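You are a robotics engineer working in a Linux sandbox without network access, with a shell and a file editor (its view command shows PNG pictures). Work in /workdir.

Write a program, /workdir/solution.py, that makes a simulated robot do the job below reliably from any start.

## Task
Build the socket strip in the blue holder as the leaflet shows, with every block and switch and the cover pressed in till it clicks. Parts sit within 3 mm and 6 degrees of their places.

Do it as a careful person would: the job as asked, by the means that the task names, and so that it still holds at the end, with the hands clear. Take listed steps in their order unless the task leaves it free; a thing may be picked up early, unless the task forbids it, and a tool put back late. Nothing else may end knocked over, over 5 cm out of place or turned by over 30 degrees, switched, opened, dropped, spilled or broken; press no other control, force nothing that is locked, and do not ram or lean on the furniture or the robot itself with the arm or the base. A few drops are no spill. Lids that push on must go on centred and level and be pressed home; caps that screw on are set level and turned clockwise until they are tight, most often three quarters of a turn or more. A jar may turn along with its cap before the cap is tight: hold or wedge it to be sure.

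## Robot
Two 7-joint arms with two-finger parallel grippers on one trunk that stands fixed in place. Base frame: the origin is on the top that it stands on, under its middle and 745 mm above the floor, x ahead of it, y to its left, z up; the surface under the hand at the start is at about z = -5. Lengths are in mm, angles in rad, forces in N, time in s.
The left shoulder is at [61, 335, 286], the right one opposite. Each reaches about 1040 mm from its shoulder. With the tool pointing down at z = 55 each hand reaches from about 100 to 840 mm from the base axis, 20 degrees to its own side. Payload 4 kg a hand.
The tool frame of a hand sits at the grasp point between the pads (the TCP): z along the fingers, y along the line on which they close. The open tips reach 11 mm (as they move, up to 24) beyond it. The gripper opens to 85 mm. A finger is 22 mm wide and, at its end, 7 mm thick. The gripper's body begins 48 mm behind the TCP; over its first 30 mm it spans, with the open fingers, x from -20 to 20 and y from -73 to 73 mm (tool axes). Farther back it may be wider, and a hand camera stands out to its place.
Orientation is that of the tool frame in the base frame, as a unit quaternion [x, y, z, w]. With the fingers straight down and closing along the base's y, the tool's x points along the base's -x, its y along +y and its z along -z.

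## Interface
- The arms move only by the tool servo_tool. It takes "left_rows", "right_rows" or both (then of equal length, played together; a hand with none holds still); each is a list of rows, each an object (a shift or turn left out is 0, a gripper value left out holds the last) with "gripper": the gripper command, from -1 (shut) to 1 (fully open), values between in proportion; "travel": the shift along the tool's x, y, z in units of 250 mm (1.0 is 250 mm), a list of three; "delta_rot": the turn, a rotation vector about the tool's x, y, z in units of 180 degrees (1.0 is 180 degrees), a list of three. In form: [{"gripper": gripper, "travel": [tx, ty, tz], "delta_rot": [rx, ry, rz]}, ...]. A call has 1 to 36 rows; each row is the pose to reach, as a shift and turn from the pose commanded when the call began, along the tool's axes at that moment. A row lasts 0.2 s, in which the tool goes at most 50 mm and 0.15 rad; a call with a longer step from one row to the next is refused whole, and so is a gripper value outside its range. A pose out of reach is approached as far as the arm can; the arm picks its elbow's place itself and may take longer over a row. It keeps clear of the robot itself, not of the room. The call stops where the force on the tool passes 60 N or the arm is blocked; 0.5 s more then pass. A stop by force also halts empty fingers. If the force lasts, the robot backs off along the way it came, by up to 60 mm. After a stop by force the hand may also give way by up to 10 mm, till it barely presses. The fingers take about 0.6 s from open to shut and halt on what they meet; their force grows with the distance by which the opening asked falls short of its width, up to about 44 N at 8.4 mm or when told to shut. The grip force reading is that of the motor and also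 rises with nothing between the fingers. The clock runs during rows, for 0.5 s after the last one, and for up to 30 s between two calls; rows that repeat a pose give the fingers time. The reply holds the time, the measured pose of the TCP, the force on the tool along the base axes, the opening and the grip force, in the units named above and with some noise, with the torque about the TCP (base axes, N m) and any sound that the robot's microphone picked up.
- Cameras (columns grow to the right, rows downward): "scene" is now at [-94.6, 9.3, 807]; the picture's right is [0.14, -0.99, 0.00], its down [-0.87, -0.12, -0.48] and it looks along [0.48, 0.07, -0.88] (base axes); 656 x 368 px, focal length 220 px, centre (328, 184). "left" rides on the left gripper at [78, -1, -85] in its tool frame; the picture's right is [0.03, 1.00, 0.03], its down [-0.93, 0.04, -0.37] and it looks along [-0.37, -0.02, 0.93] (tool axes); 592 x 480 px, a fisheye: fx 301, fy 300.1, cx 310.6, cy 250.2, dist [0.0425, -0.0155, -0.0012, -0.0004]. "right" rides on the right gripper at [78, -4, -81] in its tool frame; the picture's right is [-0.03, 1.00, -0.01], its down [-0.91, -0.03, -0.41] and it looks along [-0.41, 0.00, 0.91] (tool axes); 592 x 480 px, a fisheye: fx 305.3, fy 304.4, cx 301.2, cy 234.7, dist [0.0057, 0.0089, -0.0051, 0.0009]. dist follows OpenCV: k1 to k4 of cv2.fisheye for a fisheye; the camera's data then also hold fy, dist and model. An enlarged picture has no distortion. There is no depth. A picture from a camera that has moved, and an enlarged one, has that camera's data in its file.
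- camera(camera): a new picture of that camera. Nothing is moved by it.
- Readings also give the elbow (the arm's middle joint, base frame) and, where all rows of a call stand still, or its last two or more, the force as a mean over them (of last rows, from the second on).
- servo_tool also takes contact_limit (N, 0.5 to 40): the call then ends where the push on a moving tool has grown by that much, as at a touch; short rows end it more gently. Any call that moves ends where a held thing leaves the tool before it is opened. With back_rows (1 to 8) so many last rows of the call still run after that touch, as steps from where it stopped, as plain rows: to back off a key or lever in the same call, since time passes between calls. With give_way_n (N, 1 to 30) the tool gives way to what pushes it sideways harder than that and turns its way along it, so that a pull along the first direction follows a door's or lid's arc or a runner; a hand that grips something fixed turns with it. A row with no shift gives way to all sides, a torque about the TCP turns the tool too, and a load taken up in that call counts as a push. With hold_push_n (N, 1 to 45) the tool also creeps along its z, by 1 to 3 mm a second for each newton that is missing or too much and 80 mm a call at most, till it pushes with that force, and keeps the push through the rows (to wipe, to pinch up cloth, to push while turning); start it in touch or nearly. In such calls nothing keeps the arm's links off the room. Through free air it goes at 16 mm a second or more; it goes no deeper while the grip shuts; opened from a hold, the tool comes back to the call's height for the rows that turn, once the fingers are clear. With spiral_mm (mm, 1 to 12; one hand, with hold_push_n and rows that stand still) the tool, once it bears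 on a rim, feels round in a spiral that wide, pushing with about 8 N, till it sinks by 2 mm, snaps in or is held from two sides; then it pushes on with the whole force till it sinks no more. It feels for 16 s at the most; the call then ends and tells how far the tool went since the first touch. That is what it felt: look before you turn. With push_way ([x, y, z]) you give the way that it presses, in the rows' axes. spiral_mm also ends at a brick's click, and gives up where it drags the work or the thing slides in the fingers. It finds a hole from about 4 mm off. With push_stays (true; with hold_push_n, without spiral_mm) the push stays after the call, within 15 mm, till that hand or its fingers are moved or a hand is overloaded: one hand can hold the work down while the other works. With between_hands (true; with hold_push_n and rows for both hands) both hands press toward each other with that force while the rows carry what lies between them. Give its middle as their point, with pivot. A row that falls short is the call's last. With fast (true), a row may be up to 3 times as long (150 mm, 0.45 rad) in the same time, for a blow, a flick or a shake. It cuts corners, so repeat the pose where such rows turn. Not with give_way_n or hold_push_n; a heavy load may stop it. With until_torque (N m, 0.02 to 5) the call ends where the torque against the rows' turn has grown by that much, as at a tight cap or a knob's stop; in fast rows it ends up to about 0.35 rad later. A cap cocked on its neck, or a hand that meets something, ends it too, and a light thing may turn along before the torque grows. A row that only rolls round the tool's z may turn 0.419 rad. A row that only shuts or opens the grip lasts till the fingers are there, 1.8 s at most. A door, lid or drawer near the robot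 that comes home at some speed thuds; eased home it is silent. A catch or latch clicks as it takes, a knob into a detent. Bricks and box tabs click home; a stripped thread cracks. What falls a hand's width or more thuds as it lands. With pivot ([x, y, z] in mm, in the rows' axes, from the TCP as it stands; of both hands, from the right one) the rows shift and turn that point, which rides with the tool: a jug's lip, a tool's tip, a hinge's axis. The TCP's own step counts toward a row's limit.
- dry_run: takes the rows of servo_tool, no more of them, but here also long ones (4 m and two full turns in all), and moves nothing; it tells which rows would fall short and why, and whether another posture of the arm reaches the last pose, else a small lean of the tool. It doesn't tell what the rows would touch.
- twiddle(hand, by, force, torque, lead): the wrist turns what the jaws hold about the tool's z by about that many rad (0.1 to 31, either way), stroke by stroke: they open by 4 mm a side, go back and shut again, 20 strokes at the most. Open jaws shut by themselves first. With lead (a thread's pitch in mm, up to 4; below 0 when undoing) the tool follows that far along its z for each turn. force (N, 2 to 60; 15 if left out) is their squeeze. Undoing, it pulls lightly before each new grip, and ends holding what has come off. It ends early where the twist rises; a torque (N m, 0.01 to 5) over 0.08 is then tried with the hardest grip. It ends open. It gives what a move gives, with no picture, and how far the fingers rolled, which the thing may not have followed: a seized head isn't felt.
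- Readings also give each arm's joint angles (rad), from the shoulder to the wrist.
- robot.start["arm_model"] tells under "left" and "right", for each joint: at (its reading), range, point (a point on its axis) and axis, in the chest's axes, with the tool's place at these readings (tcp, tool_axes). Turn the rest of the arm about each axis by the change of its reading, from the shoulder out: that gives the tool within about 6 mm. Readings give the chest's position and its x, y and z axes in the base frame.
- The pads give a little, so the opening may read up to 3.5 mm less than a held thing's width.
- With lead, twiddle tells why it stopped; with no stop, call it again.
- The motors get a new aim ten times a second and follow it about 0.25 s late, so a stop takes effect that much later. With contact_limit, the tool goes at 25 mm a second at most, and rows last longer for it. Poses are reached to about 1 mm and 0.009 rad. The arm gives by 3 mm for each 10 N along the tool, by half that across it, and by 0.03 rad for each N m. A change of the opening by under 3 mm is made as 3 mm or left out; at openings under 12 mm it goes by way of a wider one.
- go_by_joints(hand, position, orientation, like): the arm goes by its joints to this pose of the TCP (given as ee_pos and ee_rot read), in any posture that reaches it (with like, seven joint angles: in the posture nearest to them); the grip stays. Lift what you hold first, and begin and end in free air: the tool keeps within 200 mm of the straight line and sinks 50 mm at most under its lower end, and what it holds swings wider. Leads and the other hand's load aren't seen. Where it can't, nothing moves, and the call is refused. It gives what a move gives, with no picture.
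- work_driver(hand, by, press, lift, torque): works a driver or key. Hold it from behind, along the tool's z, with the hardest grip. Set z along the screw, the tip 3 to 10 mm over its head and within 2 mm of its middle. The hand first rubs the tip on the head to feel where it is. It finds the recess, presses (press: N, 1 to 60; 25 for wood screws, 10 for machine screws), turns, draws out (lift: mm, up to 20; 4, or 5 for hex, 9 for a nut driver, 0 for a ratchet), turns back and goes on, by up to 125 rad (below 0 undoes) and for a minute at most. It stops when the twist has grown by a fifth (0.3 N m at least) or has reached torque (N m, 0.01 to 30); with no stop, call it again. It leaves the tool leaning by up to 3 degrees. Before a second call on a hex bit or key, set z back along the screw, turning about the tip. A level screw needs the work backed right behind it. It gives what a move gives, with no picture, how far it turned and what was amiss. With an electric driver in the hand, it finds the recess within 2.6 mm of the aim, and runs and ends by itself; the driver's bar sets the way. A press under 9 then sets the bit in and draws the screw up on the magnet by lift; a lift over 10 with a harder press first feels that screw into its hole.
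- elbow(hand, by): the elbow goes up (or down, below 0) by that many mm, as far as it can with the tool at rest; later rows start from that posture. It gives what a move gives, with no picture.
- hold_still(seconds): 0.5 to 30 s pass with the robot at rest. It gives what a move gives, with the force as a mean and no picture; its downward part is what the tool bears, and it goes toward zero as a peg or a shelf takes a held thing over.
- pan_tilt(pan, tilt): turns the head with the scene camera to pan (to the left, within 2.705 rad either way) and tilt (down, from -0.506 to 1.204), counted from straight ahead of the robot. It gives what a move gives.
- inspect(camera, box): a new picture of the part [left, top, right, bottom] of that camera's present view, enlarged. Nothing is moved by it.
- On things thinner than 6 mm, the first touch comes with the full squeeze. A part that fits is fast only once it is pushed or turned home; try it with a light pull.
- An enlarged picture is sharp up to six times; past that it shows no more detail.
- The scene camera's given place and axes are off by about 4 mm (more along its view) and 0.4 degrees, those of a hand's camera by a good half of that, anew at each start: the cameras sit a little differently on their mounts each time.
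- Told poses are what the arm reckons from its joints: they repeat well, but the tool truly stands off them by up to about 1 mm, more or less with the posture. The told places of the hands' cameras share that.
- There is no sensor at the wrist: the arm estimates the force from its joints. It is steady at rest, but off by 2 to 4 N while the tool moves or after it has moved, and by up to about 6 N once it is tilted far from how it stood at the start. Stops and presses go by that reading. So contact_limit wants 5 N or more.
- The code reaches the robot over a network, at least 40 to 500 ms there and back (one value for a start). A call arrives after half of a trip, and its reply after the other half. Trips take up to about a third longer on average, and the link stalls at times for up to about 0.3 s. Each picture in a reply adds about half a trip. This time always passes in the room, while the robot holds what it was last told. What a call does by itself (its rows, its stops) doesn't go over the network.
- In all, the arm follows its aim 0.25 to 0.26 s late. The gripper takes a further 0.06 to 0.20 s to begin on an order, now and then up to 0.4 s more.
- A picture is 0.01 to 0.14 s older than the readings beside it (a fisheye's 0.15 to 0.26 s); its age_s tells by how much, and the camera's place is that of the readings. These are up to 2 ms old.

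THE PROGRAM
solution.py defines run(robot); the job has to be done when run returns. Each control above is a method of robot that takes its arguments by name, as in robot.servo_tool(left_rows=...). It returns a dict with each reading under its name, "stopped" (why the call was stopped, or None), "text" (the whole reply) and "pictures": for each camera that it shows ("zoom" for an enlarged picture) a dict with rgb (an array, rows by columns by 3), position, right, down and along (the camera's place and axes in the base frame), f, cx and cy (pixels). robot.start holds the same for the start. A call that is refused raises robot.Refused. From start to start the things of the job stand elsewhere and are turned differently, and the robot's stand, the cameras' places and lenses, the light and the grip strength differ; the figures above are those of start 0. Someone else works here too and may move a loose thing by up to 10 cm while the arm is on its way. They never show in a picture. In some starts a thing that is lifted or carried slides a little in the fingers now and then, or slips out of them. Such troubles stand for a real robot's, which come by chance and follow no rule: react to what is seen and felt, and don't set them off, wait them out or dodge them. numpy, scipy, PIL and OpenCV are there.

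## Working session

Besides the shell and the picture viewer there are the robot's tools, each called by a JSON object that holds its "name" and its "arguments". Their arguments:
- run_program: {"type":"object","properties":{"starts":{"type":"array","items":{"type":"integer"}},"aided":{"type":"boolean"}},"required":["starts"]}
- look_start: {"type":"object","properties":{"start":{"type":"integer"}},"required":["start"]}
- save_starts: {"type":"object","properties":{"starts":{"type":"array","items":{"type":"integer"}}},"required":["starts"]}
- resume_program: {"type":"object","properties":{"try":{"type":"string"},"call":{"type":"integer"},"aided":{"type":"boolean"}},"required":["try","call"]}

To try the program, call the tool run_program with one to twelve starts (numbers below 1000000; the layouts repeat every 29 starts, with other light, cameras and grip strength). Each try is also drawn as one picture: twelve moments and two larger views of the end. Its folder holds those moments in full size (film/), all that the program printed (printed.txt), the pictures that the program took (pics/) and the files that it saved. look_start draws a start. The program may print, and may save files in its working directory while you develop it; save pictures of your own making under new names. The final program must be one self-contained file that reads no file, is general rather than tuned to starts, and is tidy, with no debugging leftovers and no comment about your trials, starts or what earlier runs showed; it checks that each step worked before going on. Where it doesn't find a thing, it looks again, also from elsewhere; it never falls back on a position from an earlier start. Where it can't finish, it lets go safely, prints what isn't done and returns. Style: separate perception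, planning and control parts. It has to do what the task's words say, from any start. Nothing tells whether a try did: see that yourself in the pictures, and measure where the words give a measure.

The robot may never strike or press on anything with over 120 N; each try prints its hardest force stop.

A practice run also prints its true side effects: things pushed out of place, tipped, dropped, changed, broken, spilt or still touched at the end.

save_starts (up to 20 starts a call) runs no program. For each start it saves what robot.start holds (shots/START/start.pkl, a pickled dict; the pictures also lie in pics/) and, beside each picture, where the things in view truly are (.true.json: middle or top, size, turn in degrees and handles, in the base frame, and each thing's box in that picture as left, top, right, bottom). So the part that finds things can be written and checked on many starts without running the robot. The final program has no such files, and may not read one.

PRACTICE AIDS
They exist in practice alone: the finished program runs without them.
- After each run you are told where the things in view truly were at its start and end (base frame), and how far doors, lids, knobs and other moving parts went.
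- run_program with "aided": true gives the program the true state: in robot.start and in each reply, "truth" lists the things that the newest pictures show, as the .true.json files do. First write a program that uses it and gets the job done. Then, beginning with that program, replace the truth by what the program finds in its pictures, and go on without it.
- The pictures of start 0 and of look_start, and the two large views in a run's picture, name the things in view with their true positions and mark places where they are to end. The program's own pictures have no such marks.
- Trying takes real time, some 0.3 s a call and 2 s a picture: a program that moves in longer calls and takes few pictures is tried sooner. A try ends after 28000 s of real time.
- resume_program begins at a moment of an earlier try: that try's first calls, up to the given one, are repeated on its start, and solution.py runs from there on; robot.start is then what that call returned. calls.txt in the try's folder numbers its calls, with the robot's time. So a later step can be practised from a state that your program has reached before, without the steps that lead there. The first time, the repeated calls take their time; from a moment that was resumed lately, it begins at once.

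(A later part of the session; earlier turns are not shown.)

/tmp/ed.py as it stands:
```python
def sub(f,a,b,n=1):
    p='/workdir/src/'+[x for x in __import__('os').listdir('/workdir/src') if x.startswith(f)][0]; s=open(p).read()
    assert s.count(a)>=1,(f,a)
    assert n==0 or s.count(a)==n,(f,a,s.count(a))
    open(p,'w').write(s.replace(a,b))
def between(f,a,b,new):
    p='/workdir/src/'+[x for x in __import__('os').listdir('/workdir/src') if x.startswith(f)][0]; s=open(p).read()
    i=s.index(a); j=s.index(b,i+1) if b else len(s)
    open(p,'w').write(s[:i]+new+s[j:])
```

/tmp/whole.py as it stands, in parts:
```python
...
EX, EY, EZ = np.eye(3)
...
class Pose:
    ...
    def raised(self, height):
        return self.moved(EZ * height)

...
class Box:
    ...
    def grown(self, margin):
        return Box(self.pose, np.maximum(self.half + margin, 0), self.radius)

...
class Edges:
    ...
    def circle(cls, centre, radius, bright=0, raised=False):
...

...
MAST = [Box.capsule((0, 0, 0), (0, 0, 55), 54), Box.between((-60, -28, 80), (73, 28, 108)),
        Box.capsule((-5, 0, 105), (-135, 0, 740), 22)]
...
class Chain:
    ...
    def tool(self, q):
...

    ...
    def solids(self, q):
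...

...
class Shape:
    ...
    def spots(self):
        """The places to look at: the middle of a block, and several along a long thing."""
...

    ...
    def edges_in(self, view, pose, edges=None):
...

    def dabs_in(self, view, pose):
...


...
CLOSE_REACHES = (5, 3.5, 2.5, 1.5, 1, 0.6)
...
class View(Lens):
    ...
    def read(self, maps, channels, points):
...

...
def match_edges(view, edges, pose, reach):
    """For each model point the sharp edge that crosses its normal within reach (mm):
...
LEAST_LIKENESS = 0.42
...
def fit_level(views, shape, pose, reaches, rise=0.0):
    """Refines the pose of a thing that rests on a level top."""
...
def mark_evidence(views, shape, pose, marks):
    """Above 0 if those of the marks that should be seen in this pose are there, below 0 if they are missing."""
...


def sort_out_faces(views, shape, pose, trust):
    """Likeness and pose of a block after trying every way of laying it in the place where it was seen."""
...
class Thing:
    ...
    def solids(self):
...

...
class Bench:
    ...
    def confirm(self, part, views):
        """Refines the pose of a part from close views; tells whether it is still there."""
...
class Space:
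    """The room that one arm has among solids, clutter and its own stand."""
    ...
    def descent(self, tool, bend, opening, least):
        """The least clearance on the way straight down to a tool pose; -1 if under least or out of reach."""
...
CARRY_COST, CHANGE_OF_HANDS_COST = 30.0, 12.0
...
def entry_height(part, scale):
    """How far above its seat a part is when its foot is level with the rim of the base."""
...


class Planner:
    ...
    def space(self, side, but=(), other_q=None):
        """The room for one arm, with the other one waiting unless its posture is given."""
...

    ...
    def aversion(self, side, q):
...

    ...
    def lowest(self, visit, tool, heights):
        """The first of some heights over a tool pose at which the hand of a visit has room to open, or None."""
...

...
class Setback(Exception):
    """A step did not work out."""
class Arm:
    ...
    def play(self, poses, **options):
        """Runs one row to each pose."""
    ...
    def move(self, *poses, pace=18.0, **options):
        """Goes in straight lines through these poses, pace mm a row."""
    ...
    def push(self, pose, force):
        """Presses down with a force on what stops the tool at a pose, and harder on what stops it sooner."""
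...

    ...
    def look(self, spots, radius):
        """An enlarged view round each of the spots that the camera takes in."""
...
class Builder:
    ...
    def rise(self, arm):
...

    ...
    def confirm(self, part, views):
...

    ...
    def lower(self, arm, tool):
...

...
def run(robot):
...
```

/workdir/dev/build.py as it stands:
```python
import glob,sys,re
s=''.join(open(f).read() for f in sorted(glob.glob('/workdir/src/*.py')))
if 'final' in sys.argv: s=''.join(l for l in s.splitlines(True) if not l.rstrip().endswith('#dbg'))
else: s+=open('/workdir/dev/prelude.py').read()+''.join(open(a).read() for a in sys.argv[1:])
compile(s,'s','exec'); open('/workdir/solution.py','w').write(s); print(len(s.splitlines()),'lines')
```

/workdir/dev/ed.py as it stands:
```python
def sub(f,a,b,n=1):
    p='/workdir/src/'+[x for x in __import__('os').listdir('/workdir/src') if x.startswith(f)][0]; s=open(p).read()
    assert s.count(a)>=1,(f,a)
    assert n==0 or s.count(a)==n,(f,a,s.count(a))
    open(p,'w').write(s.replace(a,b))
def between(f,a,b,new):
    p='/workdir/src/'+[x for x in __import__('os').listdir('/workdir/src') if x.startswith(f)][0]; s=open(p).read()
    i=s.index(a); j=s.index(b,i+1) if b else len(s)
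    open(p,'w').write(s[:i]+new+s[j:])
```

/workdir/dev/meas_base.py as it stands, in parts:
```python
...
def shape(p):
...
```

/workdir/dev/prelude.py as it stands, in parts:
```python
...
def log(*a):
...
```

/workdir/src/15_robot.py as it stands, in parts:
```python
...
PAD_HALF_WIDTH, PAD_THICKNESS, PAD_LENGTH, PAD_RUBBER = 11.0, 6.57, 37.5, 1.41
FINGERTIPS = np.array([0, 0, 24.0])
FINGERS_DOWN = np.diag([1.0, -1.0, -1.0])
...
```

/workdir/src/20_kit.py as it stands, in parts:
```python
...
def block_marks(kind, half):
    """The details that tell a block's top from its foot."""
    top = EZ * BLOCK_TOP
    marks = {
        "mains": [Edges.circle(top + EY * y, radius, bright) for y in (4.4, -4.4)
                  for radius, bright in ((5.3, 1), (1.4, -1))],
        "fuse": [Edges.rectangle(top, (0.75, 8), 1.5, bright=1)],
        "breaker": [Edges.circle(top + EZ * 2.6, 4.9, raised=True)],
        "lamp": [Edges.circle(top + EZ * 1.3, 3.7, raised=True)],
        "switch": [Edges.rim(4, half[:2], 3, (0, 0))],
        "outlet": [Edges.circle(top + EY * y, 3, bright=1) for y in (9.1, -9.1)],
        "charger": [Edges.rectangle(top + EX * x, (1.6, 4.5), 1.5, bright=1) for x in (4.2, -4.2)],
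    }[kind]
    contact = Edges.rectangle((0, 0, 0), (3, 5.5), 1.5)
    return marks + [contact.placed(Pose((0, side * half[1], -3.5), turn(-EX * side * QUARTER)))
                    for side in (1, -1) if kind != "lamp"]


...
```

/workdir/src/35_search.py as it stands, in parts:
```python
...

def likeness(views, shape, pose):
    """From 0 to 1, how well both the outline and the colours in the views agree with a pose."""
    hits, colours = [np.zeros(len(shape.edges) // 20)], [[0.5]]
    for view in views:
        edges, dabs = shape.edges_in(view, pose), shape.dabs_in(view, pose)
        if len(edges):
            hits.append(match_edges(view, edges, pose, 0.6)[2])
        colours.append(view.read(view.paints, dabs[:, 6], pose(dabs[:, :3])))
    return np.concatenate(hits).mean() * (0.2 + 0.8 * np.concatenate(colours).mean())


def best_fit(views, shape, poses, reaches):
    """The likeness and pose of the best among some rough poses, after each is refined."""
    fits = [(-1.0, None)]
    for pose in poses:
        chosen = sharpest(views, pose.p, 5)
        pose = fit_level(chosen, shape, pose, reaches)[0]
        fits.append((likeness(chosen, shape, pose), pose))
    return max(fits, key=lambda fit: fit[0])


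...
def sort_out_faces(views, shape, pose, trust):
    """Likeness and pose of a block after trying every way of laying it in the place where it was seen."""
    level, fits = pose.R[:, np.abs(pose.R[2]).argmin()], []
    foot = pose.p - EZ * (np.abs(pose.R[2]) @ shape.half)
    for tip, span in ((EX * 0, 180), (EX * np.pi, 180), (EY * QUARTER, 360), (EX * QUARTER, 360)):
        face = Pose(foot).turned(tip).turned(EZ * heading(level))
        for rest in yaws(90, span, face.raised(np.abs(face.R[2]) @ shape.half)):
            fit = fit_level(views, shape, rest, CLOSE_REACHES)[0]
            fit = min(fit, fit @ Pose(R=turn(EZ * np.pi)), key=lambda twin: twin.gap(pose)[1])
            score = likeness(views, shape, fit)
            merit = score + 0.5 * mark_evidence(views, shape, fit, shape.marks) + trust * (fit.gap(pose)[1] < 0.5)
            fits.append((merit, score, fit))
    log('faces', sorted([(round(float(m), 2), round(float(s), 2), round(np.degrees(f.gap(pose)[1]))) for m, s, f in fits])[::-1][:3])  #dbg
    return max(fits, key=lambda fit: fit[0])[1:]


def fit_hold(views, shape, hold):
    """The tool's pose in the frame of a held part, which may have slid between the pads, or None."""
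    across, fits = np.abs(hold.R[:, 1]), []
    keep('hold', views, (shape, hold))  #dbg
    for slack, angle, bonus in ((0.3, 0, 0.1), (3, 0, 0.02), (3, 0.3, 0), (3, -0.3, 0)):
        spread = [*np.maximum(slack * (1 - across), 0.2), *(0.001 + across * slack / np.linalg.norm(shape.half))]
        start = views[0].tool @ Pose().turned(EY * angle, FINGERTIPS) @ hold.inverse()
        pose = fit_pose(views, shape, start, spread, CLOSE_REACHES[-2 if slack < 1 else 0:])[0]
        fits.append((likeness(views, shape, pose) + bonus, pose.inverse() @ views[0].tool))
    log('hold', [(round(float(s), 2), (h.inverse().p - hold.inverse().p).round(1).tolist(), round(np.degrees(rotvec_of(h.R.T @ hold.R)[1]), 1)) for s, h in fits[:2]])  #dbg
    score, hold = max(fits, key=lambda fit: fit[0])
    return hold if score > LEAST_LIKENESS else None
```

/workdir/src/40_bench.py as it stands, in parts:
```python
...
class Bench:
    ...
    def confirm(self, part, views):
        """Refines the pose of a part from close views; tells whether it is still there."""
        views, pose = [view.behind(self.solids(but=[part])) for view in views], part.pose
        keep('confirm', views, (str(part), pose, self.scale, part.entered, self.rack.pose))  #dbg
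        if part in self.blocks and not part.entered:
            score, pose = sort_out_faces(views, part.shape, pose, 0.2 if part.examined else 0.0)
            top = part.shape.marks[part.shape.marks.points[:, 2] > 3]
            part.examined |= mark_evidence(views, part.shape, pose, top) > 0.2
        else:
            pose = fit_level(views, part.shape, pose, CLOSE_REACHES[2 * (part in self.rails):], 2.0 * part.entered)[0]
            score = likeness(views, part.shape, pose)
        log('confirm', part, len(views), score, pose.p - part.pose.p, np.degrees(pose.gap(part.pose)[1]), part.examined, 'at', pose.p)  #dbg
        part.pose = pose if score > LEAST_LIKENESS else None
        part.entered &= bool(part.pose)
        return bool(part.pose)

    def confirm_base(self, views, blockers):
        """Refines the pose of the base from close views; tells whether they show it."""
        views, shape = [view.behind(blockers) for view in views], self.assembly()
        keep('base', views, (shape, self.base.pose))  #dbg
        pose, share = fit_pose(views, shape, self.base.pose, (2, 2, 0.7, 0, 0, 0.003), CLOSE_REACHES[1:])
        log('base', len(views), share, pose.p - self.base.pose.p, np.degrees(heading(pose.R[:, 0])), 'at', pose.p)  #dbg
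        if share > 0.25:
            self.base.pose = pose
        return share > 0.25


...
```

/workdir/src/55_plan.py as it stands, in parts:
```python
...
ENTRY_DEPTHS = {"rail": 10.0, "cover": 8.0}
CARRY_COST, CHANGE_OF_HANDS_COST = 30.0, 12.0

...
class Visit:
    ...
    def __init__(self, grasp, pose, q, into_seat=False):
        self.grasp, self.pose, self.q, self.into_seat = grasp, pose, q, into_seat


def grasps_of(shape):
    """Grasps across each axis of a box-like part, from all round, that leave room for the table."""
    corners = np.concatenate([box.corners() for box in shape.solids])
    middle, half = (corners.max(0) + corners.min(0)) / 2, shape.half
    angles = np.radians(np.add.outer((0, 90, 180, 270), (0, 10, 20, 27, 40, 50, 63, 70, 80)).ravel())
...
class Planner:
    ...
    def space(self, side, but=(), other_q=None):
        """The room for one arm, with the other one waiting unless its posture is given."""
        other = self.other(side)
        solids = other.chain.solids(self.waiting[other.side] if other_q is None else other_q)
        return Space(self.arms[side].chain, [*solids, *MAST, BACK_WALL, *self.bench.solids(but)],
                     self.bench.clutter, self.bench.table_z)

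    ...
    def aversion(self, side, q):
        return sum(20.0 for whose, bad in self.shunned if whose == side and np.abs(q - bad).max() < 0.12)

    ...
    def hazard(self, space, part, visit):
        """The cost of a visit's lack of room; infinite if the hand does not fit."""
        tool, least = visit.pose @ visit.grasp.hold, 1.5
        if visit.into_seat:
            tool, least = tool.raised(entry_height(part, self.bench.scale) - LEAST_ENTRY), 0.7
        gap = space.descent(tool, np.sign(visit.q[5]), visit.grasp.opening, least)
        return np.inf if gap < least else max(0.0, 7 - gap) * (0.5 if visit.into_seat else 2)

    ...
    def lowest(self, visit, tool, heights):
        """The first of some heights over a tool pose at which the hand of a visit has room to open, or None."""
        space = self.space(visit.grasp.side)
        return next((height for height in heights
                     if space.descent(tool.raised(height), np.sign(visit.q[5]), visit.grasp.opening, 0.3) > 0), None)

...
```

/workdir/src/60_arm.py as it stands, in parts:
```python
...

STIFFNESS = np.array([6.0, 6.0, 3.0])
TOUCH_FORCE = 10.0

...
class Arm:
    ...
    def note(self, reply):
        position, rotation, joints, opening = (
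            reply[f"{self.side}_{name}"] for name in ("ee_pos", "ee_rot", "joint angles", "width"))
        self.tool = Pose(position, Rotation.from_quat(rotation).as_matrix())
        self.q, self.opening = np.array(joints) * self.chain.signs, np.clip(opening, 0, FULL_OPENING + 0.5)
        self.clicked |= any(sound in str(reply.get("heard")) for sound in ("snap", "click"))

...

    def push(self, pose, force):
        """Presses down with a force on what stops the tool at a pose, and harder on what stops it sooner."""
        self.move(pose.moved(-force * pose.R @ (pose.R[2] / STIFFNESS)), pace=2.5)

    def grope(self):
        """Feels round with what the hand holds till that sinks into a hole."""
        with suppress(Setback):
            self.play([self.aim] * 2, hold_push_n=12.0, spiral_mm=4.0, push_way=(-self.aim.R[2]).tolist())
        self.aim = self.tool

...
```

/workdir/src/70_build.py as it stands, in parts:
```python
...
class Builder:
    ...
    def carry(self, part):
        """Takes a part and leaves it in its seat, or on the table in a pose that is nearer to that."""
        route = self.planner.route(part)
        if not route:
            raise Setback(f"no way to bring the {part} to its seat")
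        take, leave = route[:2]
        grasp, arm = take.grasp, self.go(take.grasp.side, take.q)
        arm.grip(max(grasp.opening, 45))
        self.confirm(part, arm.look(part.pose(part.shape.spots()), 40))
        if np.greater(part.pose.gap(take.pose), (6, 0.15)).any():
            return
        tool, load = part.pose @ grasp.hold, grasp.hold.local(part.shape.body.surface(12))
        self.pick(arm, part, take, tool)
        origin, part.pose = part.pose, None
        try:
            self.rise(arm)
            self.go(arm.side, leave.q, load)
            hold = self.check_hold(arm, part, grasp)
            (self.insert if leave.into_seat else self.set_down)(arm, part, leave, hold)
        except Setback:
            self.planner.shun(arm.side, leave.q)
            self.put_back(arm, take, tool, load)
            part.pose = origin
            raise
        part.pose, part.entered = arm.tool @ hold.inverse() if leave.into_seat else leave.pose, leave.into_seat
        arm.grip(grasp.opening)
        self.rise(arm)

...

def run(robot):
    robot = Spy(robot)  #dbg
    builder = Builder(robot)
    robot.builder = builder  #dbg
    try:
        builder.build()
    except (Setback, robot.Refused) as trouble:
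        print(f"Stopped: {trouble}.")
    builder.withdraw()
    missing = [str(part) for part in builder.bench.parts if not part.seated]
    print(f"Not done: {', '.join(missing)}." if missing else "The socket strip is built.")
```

View /tmp/m.png

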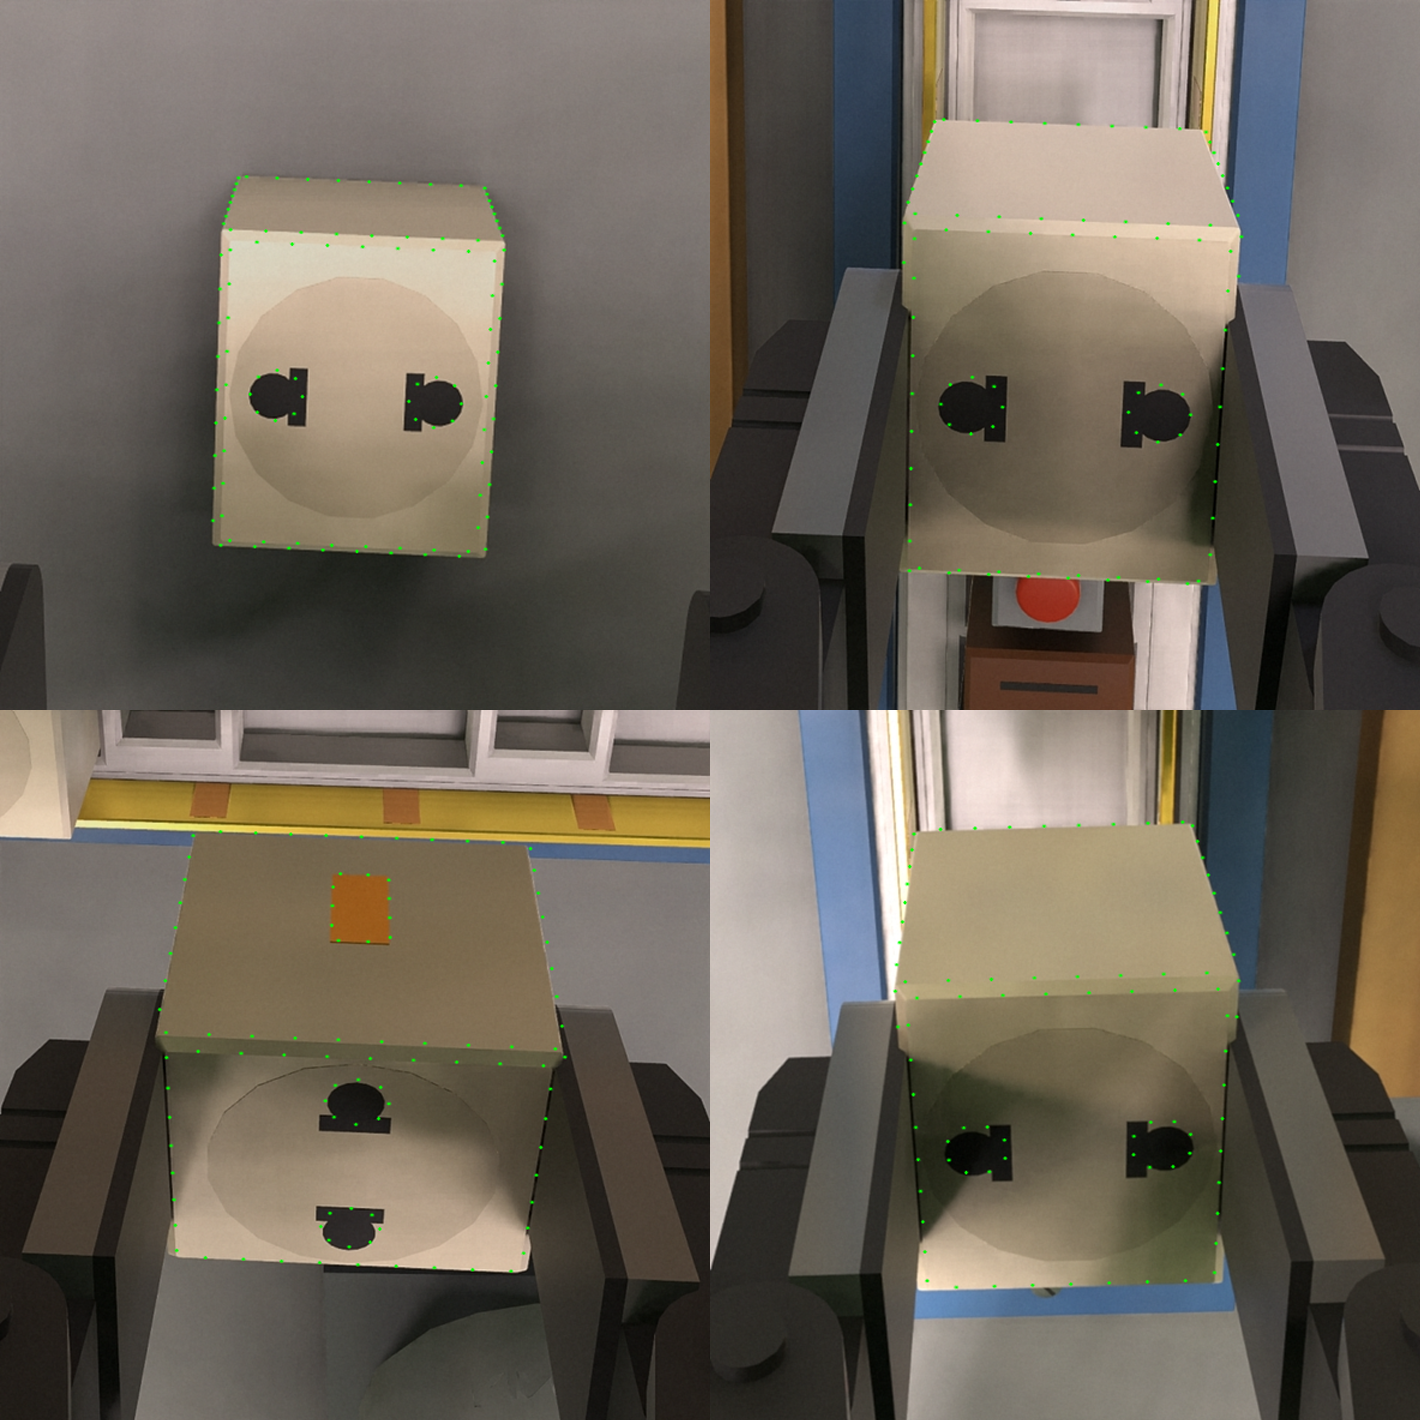

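```bash
cd /workdir && cat > /tmp/e2.py <<'E'
exec(open('/workdir/dev/ed.py').read())
sub('20','Edges.circle(top + EY * y, 3, bright=1) for y in (9.1, -9.1)','Edges.circle(top + EY * y, 2.6, bright=1) for y in (9.9, -9.9)')
between('35','def likeness(','def best_fit','''def outline_match(views, shape, pose):
    """From 0 to 1, how many of the edges that a shape should show in a pose are there."""
    seen = [(view, shape.edges_in(view, pose)) for view in views]
    hits = [match_edges(view, edges, pose, 0.6)[2] for view, edges in seen if len(edges)]
    return np.concatenate([np.zeros(len(shape.edges) // 20), *hits]).mean()


def likeness(views, shape, pose):
    """From 0 to 1, how well both the outline and the colours in the views agree with a pose."""
    seen = [(view, shape.dabs_in(view, pose)) for view in views]
    colours = [view.read(view.paints, dabs[:, 6], pose(dabs[:, :3])) for view, dabs in seen]
    return outline_match(views, shape, pose) * (0.2 + 0.8 * np.concatenate([[0.5], *colours]).mean())


''')
sub('35','''    """Likeness and pose of a block after trying''','''    """The pose of a block after trying''')
sub('35','''    return max(fits, key=lambda fit: fit[0])[1:]
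''','''    return max(fits, key=lambda fit: fit[0])[2]
''')
sub('35','fits.append((likeness(views, shape, pose) + bonus','fits.append((outline_match(views, shape, pose) + bonus')
sub('35','((0.3, 0, 0.1), (3, 0, 0.02)','((0.3, 0, 0.07), (3, 0, 0.03)')
between('40','        if part in self.blocks and not part.entered:','    def confirm_base','''        if part in self.blocks:
            pose = sort_out_faces(views, part.shape, pose, 0.2 if part.examined else 0.0)
            top = part.shape.marks[part.shape.marks.points[:, 2] > 3]
            part.examined |= mark_evidence(views, part.shape, pose, top) > 0.2
        else:
            pose = fit_level(views, part.shape, pose, CLOSE_REACHES[2 * (part in self.rails):])[0]
        score = outline_match(views, part.shape, pose)
        log('confirm', part, len(views), score, pose.p - part.pose.p, np.degrees(pose.gap(part.pose)[1]), part.examined, 'at', pose.p)  #dbg
        part.pose = pose if score > LEAST_LIKENESS else None
        return bool(part.pose)

''')
sub('40','(2, 2, 0.7, 0, 0, 0.003)','(2, 2, 0.0 if self.base.examined else 0.5, 0, 0, 0.003)')
sub('55','''        return Space(self.arms[side].chain, [*solids, *MAST''','''        solids += [box.grown((2, 2, 0)) for part in self.bench.blocks if part.seated and part not in but
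                   for box in part.solids()]
        return Space(self.arms[side].chain, [*solids, *MAST''')
sub('55','''        gap = space.descent(tool, np.sign(visit.q[5]), visit.grasp.opening, least)
''','''        gap = visit.room(space, tool, least)
''')
sub('55','''        return next((height for height in heights
                     if space.descent(tool.raised(height), np.sign(visit.q[5]), visit.grasp.opening, 0.3) > 0), None)''','''        return next((height for height in heights if visit.room(space, tool.raised(height), 0.3) > 0), None)''')
sub('55','''        self.grasp, self.pose, self.q, self.into_seat = grasp, pose, q, into_seat
''','''        self.grasp, self.pose, self.q, self.into_seat = grasp, pose, q, into_seat

    def room(self, space, tool, least):
        """The clearance of the hand, open and shut, on its way down to a tool pose; -1 if under least."""
        gap = space.descent(tool, np.sign(self.q[5]), self.grasp.opening, least)
        return gap if gap < 0 else min(gap, space.descent(tool, np.sign(self.q[5]), self.grasp.width, least))
''')
sub('60','STIFFNESS = np.array([6.0, 6.0, 3.0])\nTOUCH_FORCE = 10.0','TOUCH_FORCE, MOST_GIVE = 10.0, 45.0')
between('60','    def push(','    def grope','''    def push(self, forces):
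        """Presses straight down with one force after the other till it clicks, lets up, and tells how low the tool got."""
        self.clicked = False
        with suppress(Setback):
            for force in forces:
                if not self.clicked:
                    self.play([self.aim] * 8, hold_push_n=force, give_way_n=2.5, push_way=(-self.aim.R[2]).tolist())
                    log('push', force, self.tool.p, self.force, self.clicked, np.degrees(self.tool.gap(self.aim)[1]))  #dbg
        self.aim = lowest = self.tool
        self.move(lowest.raised(MOST_GIVE), pace=8.0)
        self.aim = self.tool
        return lowest

''')
sub('60','''        self.clicked |= any''','''        self.force = reply[f"{self.side}_wrist_force"]  #dbg
        self.clicked |= any''')
sub('60','spiral_mm=4.0','spiral_mm=3.0')
between('70','        self.confirm(part, arm.look(part.pose(part.shape.spots()), 40))\n        tool = (plan','def run(','''        tool, rim = plan.pose @ plan.grasp.hold, entry_height(part, self.bench.scale)
        self.lower(arm, tool.raised(3 if part in self.bench.rails else rim + 2))
        proud = arm.push((12,) if part in self.bench.rails else (15, 28, 38, 45)).p[2] - tool.p[2]
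        log('proud', proud, 'from', tool.p)  #dbg
        self.rise(arm)
        part.seated = -4.5 < proud < (3.0 if arm.clicked or not self.bench.base.examined else 1.5)
        if not part.seated:
            part.entered = proud > 0 and self.planner.aversion(arm.side, plan.q) < 2 * AVERSION
            raise Setback(f"the {part} does not go home")
        if len(part.shape.solids) == 1 and part is not self.bench.cover:
            self.bench.base.pose, self.bench.base.examined = self.bench.base.pose.raised(proud + PAD_GIVE), True
        part.pose = self.bench.base.pose @ part.seat


''')
sub('55','sum(20.0 for','sum(AVERSION for')
sub('55','CARRY_COST, CHANGE_OF_HANDS_COST = 30.0, 12.0','CARRY_COST, CHANGE_OF_HANDS_COST, AVERSION = 30.0, 12.0, 20.0')
sub('15','FINGERTIPS = ','PAD_GIVE = 0.3\nFINGERTIPS = ')
sub('70','tool.raised(3 if part in','tool.raised(5 if part in')
E
python /tmp/e2.py && python dev/build.py && cat > dev/rep.sh <<'E'
#!/bin/bash
# summary of a batch
for d in $(ls -d /workdir/runs/$1_start* | sort -V); do echo "== $(basename $d) $(tail -n1 $d/log.txt | cut -d']' -f1)] $(tail -n 2 $d/printed.txt | tr '\n' ' ' | cut -c1-110)"; grep -E "SETBACK|REFUSED|groped|EVENT.*stopped" $d/log.txt | sed 's/; the commanded.*//; s/servo_tool //' | cut -c1-${3:-130} | head -${2:-12}; done
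E
chmod +x dev/rep.sh
```

```text
1977 lines
```

{"name": "run_program", "arguments": {"starts": [0,1,3,4,5,7], "aided": true}}

```text
start 0: the program ran to its end; ended at 2268 s after 1328 calls; force stops 0; side effects: none; picture: runs/020_start0/film.png
truly, at the start (base frame, mm): brass contact rail middle [342.0, 380.0, 8.0], turned -92.0 degrees; brass contact rail middle [374.0, 379.0, 8.0], turned -92.0 degrees; mains connector middle [399.0, 567.0, 5.0], turned -165.0 degrees; fuse carrier middle [393.0, 150.0, 0.0], turned -99.0 degrees; overload breaker middle [470.0, 101.0, 3.0], turned -153.0 degrees; pilot lamp middle [485.0, -109.0, 0.0], turned -103.0 degrees; red rocker switch middle [334.0, 207.0, 2.0], turned -47.0 degrees; outlet block middle [68.0, 111.0, 11.0], turned -10.0 degrees; yellow rocker switch middle [379.0, -64.0, 2.0], turned -51.0 degrees; outlet block middle [148.0, -165.0, 11.0], turned -98.0 degrees; green rocker switch middle [400.0, -137.0, 2.0], turned 53.0 degrees; outlet block middle [133.0, 141.0, 11.0], turned -52.0 degrees; blue rocker switch middle [465.0, 8.0, 2.0], turned 140.0 degrees; outlet block middle [225.0, -19.0, 11.0], turned -11.0 degrees; charger block middle [222.0, 77.0, 4.0], turned 39.0 degrees; socket strip cover middle [460.0, 321.0, 10.0], turned -88.0 degrees
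truly, at the end (base frame, mm): brass contact rail middle [292.0, 382.0, 12.0], turned -92.0 degrees; brass contact rail middle [251.0, 384.0, 12.0], turned -92.0 degrees; mains connector middle [278.0, 538.0, 18.0], turned -92.0 degrees; fuse carrier middle [277.0, 517.0, 18.0], turned -92.0 degrees; overload breaker middle [276.0, 499.0, 19.0], turned 87.0 degrees; pilot lamp middle [276.0, 481.0, 18.0], turned 179.0 degrees; red rocker switch middle [275.0, 464.0, 19.0], turned 87.0 degrees; outlet block middle [267.0, 259.0, 18.0], turned -92.0 degrees; yellow rocker switch middle [272.0, 405.0, 19.0], turned -92.0 degrees; outlet block middle [271.0, 376.0, 18.0], turned 88.0 degrees; green rocker switch middle [270.0, 347.0, 19.0], turned -93.0 degrees; outlet block middle [269.0, 318.0, 18.0], turned -93.0 degrees; blue rocker switch middle [268.0, 289.0, 19.0], turned -92.0 degrees; outlet block middle [274.0, 434.0, 18.0], turned 88.0 degrees; charger block middle [265.0, 228.0, 18.0], turned -92.0 degrees; socket strip cover middle [272.0, 383.0, 18.0], turned -92.0 degrees
Stopped: the left arm fell short: stopped in row 4 (left hand): the held thing left the tool; the commanded pose is now the measured one.
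Not done: cover.

start 1: the program ran to its end; ended at 575 s after 225 calls; force stops 0; side effects: none; picture: runs/020_start1/film.png
truly, at the start (base frame, mm): brass contact rail middle [243.0, 428.0, 8.0], turned -84.0 degrees; brass contact rail middle [278.0, 432.0, 8.0], turned -84.0 degrees; mains connector middle [237.0, -13.0, 5.0], turned -63.0 degrees; fuse carrier middle [171.0, -132.0, 0.0], turned 11.0 degrees; overload breaker middle [391.0, -10.0, 3.0], turned -178.0 degrees; pilot lamp middle [200.0, 73.0, 0.0], turned 57.0 degrees; red rocker switch middle [75.0, 69.0, 1.0], turned 137.0 degrees; outlet block middle [294.0, 199.0, 11.0], turned -149.0 degrees; yellow rocker switch middle [445.0, -68.0, 1.0], turned 169.0 degrees; outlet block middle [356.0, 61.0, 11.0], turned 96.0 degrees; green rocker switch middle [274.0, 244.0, 1.0], turned -159.0 degrees; outlet block middle [550.0, -79.0, 11.0], turned 176.0 degrees; blue rocker switch middle [181.0, 161.0, 1.0], turned -27.0 degrees; outlet block middle [290.0, 74.0, 11.0], turned -91.0 degrees; charger block middle [292.0, 657.0, 4.0], turned 26.0 degrees; socket strip cover middle [354.0, 411.0, 10.0], turned -80.0 degrees
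truly, at the end (base frame, mm): brass contact rail middle [243.0, 428.0, 8.0], turned -84.0 degrees; brass contact rail middle [278.0, 432.0, 8.0], turned -84.0 degrees; mains connector middle [237.0, -13.0, 5.0], turned -63.0 degrees; fuse carrier middle [171.0, -132.0, 0.0], turned 11.0 degrees; overload breaker middle [391.0, -10.0, 3.0], turned -178.0 degrees; pilot lamp middle [200.0, 73.0, 0.0], turned 57.0 degrees; red rocker switch middle [75.0, 69.0, 1.0], turned 137.0 degrees; outlet block middle [294.0, 199.0, 11.0], turned -149.0 degrees; yellow rocker switch middle [445.0, -68.0, 1.0], turned 169.0 degrees; outlet block middle [356.0, 61.0, 11.0], turned 96.0 degrees; green rocker switch middle [274.0, 244.0, 1.0], turned -159.0 degrees; outlet block middle [550.0, -79.0, 11.0], turned 176.0 degrees; blue rocker switch middle [181.0, 161.0, 1.0], turned -27.0 degrees; outlet block middle [290.0, 74.0, 11.0], turned -91.0 degrees; charger block middle [292.0, 657.0, 4.0], turned 26.0 degrees; socket strip cover middle [354.0, 411.0, 10.0], turned -80.0 degrees
Stopped: no way to bring the rail to its seat.
Not done: rail, rail, mains, fuse, breaker, lamp, outlet, outlet, outlet, outlet, charger, red switch, yellow switch, green switch, blue switch, cover.

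start 3: the program ran to its end; ended at 1835 s after 1087 calls; force stops 0; side effects: none; picture: runs/020_start3/film.png
truly, at the start (base frame, mm): brass contact rail middle [344.0, 375.0, 14.0], turned -90.0 degrees; brass contact rail middle [379.0, 375.0, 14.0], turned -90.0 degrees; mains connector middle [314.0, 63.0, 11.0], turned -177.0 degrees; fuse carrier middle [125.0, 259.0, 6.0], turned 95.0 degrees; overload breaker middle [329.0, -5.0, 9.0], turned -92.0 degrees; pilot lamp middle [189.0, 211.0, 6.0], turned -130.0 degrees; red rocker switch middle [415.0, 179.0, 7.0], turned 42.0 degrees; outlet block middle [349.0, 592.0, 17.0], turned -36.0 degrees; yellow rocker switch middle [465.0, 34.0, 7.0], turned 62.0 degrees; outlet block middle [107.0, 77.0, 17.0], turned -179.0 degrees; green rocker switch middle [410.0, 122.0, 7.0], turned -162.0 degrees; outlet block middle [473.0, -236.0, 17.0], turned -148.0 degrees; blue rocker switch middle [197.0, 109.0, 7.0], turned -113.0 degrees; outlet block middle [247.0, -1.0, 17.0], turned -82.0 degrees; charger block middle [331.0, 140.0, 10.0], turned -144.0 degrees; socket strip cover middle [466.0, 411.0, 16.0], turned -96.0 degrees
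truly, at the end (base frame, mm): brass contact rail middle [297.0, 375.0, 18.0], turned -90.0 degrees; brass contact rail middle [251.0, 375.0, 18.0], turned -90.0 degrees; mains connector middle [275.0, 544.0, 25.0], turned -91.0 degrees; fuse carrier middle [275.0, 522.0, 25.0], turned 91.0 degrees; overload breaker middle [275.0, 502.0, 27.0], turned 89.0 degrees; pilot lamp middle [275.0, 482.0, 25.0], turned -91.0 degrees; red rocker switch middle [275.0, 463.0, 27.0], turned -90.0 degrees; outlet block middle [274.0, 239.0, 26.0], turned -90.0 degrees; yellow rocker switch middle [275.0, 399.0, 27.0], turned -90.0 degrees; outlet block middle [274.0, 367.0, 25.0], turned -90.0 degrees; green rocker switch middle [274.0, 335.0, 27.0], turned 89.0 degrees; outlet block middle [274.0, 303.0, 25.0], turned -91.0 degrees; blue rocker switch middle [274.0, 271.0, 28.0], turned 90.0 degrees; outlet block middle [275.0, 431.0, 25.0], turned -91.0 degrees; charger block middle [273.0, 205.0, 25.0], turned -90.0 degrees; socket strip cover middle [274.0, 375.0, 25.0], turned -90.0 degrees
The socket strip is built.

start 4: the program ran to its end; ended at 2457 s after 1323 calls; force stops 1, the hardest at 60 N; side effects: none; picture: runs/020_start4/film.png
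truly, at the start (base frame, mm): brass contact rail middle [316.0, 274.0, 9.0], turned -86.0 degrees; brass contact rail middle [350.0, 276.0, 9.0], turned -86.0 degrees; mains connector middle [299.0, -8.0, 6.0], turned -29.0 degrees; fuse carrier middle [143.0, -50.0, 1.0], turned -112.0 degrees; overload breaker middle [154.0, 20.0, 4.0], turned -7.0 degrees; pilot lamp middle [110.0, 60.0, 1.0], turned -129.0 degrees; red rocker switch middle [255.0, -26.0, 2.0], turned -59.0 degrees; outlet block middle [156.0, 470.0, 12.0], turned 123.0 degrees; yellow rocker switch middle [249.0, -234.0, 2.0], turned 159.0 degrees; outlet block middle [405.0, 10.0, 12.0], turned -140.0 degrees; green rocker switch middle [324.0, 61.0, 2.0], turned 108.0 degrees; outlet block middle [164.0, -164.0, 12.0], turned 2.0 degrees; blue rocker switch middle [279.0, -186.0, 2.0], turned 69.0 degrees; outlet block middle [405.0, -190.0, 12.0], turned 66.0 degrees; charger block middle [348.0, -44.0, 5.0], turned 2.0 degrees; socket strip cover middle [414.0, 247.0, 11.0], turned -88.0 degrees
truly, at the end (base frame, mm): brass contact rail middle [269.0, 270.0, 13.0], turned -86.0 degrees; brass contact rail middle [223.0, 267.0, 13.0], turned -86.0 degrees; mains connector middle [235.0, 434.0, 20.0], turned -86.0 degrees; overload breaker middle [238.0, 392.0, 21.0], turned -86.0 degrees; red rocker switch middle [240.0, 355.0, 21.0], turned -86.0 degrees; outlet block middle [255.0, 136.0, 20.0], turned 94.0 degrees; outlet block middle [246.0, 261.0, 20.0], turned -86.0 degrees; green rocker switch middle [248.0, 230.0, 21.0], turned -86.0 degrees; outlet block middle [242.0, 323.0, 20.0], turned -86.0 degrees; blue rocker switch middle [253.0, 168.0, 21.0], turned 94.0 degrees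; outlet block middle [251.0, 199.0, 20.0], turned 94.0 degrees; charger block middle [257.0, 103.0, 20.0], turned 94.0 degrees; socket strip cover middle [246.0, 269.0, 19.0], turned -86.0 degrees; green banded branch middle [326.0, -459.0, 37.0], turned 142.0 degrees; red glazed pot middle [368.0, -649.0, 17.0], turned -89.0 degrees; blue banded branch middle [425.0, -460.0, 38.0], turned 69.0 degrees
The socket strip is built.

start 5: the program ran to its end; ended at 1876 s after 1009 calls; force stops 0; side effects: none; picture: runs/020_start5/film.png
truly, at the start (base frame, mm): brass contact rail middle [333.0, 110.0, 5.0], turned -92.0 degrees; brass contact rail middle [367.0, 109.0, 5.0], turned -92.0 degrees; mains connector middle [245.0, -212.0, 2.0], turned 100.0 degrees; fuse carrier middle [478.0, -402.0, -3.0], turned -38.0 degrees; overload breaker middle [133.0, -195.0, 0.0], turned 131.0 degrees; pilot lamp middle [485.0, -340.0, -3.0], turned 179.0 degrees; red rocker switch middle [130.0, -80.0, -2.0], turned -91.0 degrees; outlet block middle [364.0, 316.0, 8.0], turned 2.0 degrees; yellow rocker switch middle [374.0, -302.0, -2.0], turned 16.0 degrees; outlet block middle [339.0, -259.0, 8.0], turned -130.0 degrees; green rocker switch middle [203.0, -137.0, -2.0], turned 18.0 degrees; outlet block middle [345.0, -185.0, 8.0], turned 11.0 degrees; blue rocker switch middle [450.0, -193.0, -2.0], turned -157.0 degrees; outlet block middle [457.0, -243.0, 8.0], turned 179.0 degrees; charger block middle [269.0, -302.0, 1.0], turned 85.0 degrees; socket strip cover middle [444.0, 84.0, 8.0], turned -89.0 degrees
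truly, at the end (base frame, mm): brass contact rail middle [240.0, 113.0, 9.0], turned -92.0 degrees; brass contact rail middle [285.0, 111.0, 9.0], turned -92.0 degrees; mains connector middle [269.0, 281.0, 17.0], turned 88.0 degrees; fuse carrier middle [268.0, 259.0, 16.0], turned 88.0 degrees; overload breaker middle [267.0, 239.0, 18.0], turned 88.0 degrees; pilot lamp middle [266.0, 219.0, 16.0], turned -92.0 degrees; red rocker switch middle [266.0, 200.0, 18.0], turned 88.0 degrees; outlet block middle [260.0, 41.0, 16.0], turned -92.0 degrees; yellow rocker switch middle [263.0, 137.0, 18.0], turned 88.0 degrees; outlet block middle [265.0, 168.0, 16.0], turned -92.0 degrees; green rocker switch middle [261.0, 73.0, 18.0], turned -93.0 degrees; outlet block middle [262.0, 105.0, 16.0], turned 88.0 degrees; blue rocker switch middle [259.0, 9.0, 18.0], turned 88.0 degrees; outlet block middle [258.0, -23.0, 16.0], turned -92.0 degrees; charger block middle [257.0, -58.0, 16.0], turned 88.0 degrees; socket strip cover middle [263.0, 112.0, 16.0], turned -92.0 degrees
The socket strip is built.

start 7: the program ran to its end; ended at 1536 s after 815 calls; force stops 1, the hardest at 60 N; side effects: none; picture: runs/020_start7/film.png
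truly, at the start (base frame, mm): brass contact rail middle [318.0, 167.0, 11.0], turned -93.0 degrees; brass contact rail middle [350.0, 166.0, 11.0], turned -93.0 degrees; mains connector middle [442.0, -109.0, 8.0], turned -178.0 degrees; fuse carrier middle [473.0, 9.0, 4.0], turned 73.0 degrees; overload breaker middle [167.0, -31.0, 6.0], turned 22.0 degrees; pilot lamp middle [494.0, 133.0, 4.0], turned -92.0 degrees; red rocker switch middle [229.0, -252.0, 5.0], turned -122.0 degrees; outlet block middle [378.0, 372.0, 14.0], turned -108.0 degrees; yellow rocker switch middle [265.0, -79.0, 5.0], turned -18.0 degrees; outlet block middle [357.0, -174.0, 14.0], turned 105.0 degrees; green rocker switch middle [315.0, -66.0, 5.0], turned -56.0 degrees; outlet block middle [48.0, -152.0, 14.0], turned -109.0 degrees; blue rocker switch middle [147.0, -114.0, 5.0], turned 129.0 degrees; outlet block middle [349.0, -249.0, 14.0], turned -69.0 degrees; charger block middle [58.0, -244.0, 7.0], turned -69.0 degrees; socket strip cover middle [402.0, 152.0, 14.0], turned -91.0 degrees
truly, at the end (base frame, mm): brass contact rail middle [267.0, 169.0, 15.0], turned -93.0 degrees; brass contact rail middle [226.0, 172.0, 15.0], turned -93.0 degrees; mains connector middle [255.0, 325.0, 21.0], turned -93.0 degrees; fuse carrier middle [254.0, 305.0, 21.0], turned -93.0 degrees; overload breaker middle [253.0, 287.0, 23.0], turned -93.0 degrees; pilot lamp middle [252.0, 268.0, 21.0], turned -93.0 degrees; red rocker switch middle [229.0, -253.0, 5.0], turned -122.0 degrees; outlet block middle [250.0, 222.0, 21.0], turned -93.0 degrees; yellow rocker switch middle [265.0, -79.0, 5.0], turned -18.0 degrees; outlet block middle [243.0, 106.0, 21.0], turned 87.0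 degrees; green rocker switch middle [315.0, -66.0, 5.0], turned -56.0 degrees; outlet block middle [240.0, 47.0, 21.0], turned -93.0 degrees; blue rocker switch middle [147.0, -114.0, 5.0], turned 129.0 degrees; outlet block middle [247.0, 164.0, 21.0], turned -93.0 degrees; charger block middle [58.0, -244.0, 7.0], turned -69.0 degrees; socket strip cover middle [415.0, 124.0, 14.0], turned -91.0 degrees
Stopped: no way to bring the red switch to its seat.
Not done: charger, red switch, yellow switch, green switch, blue switch, cover.
```

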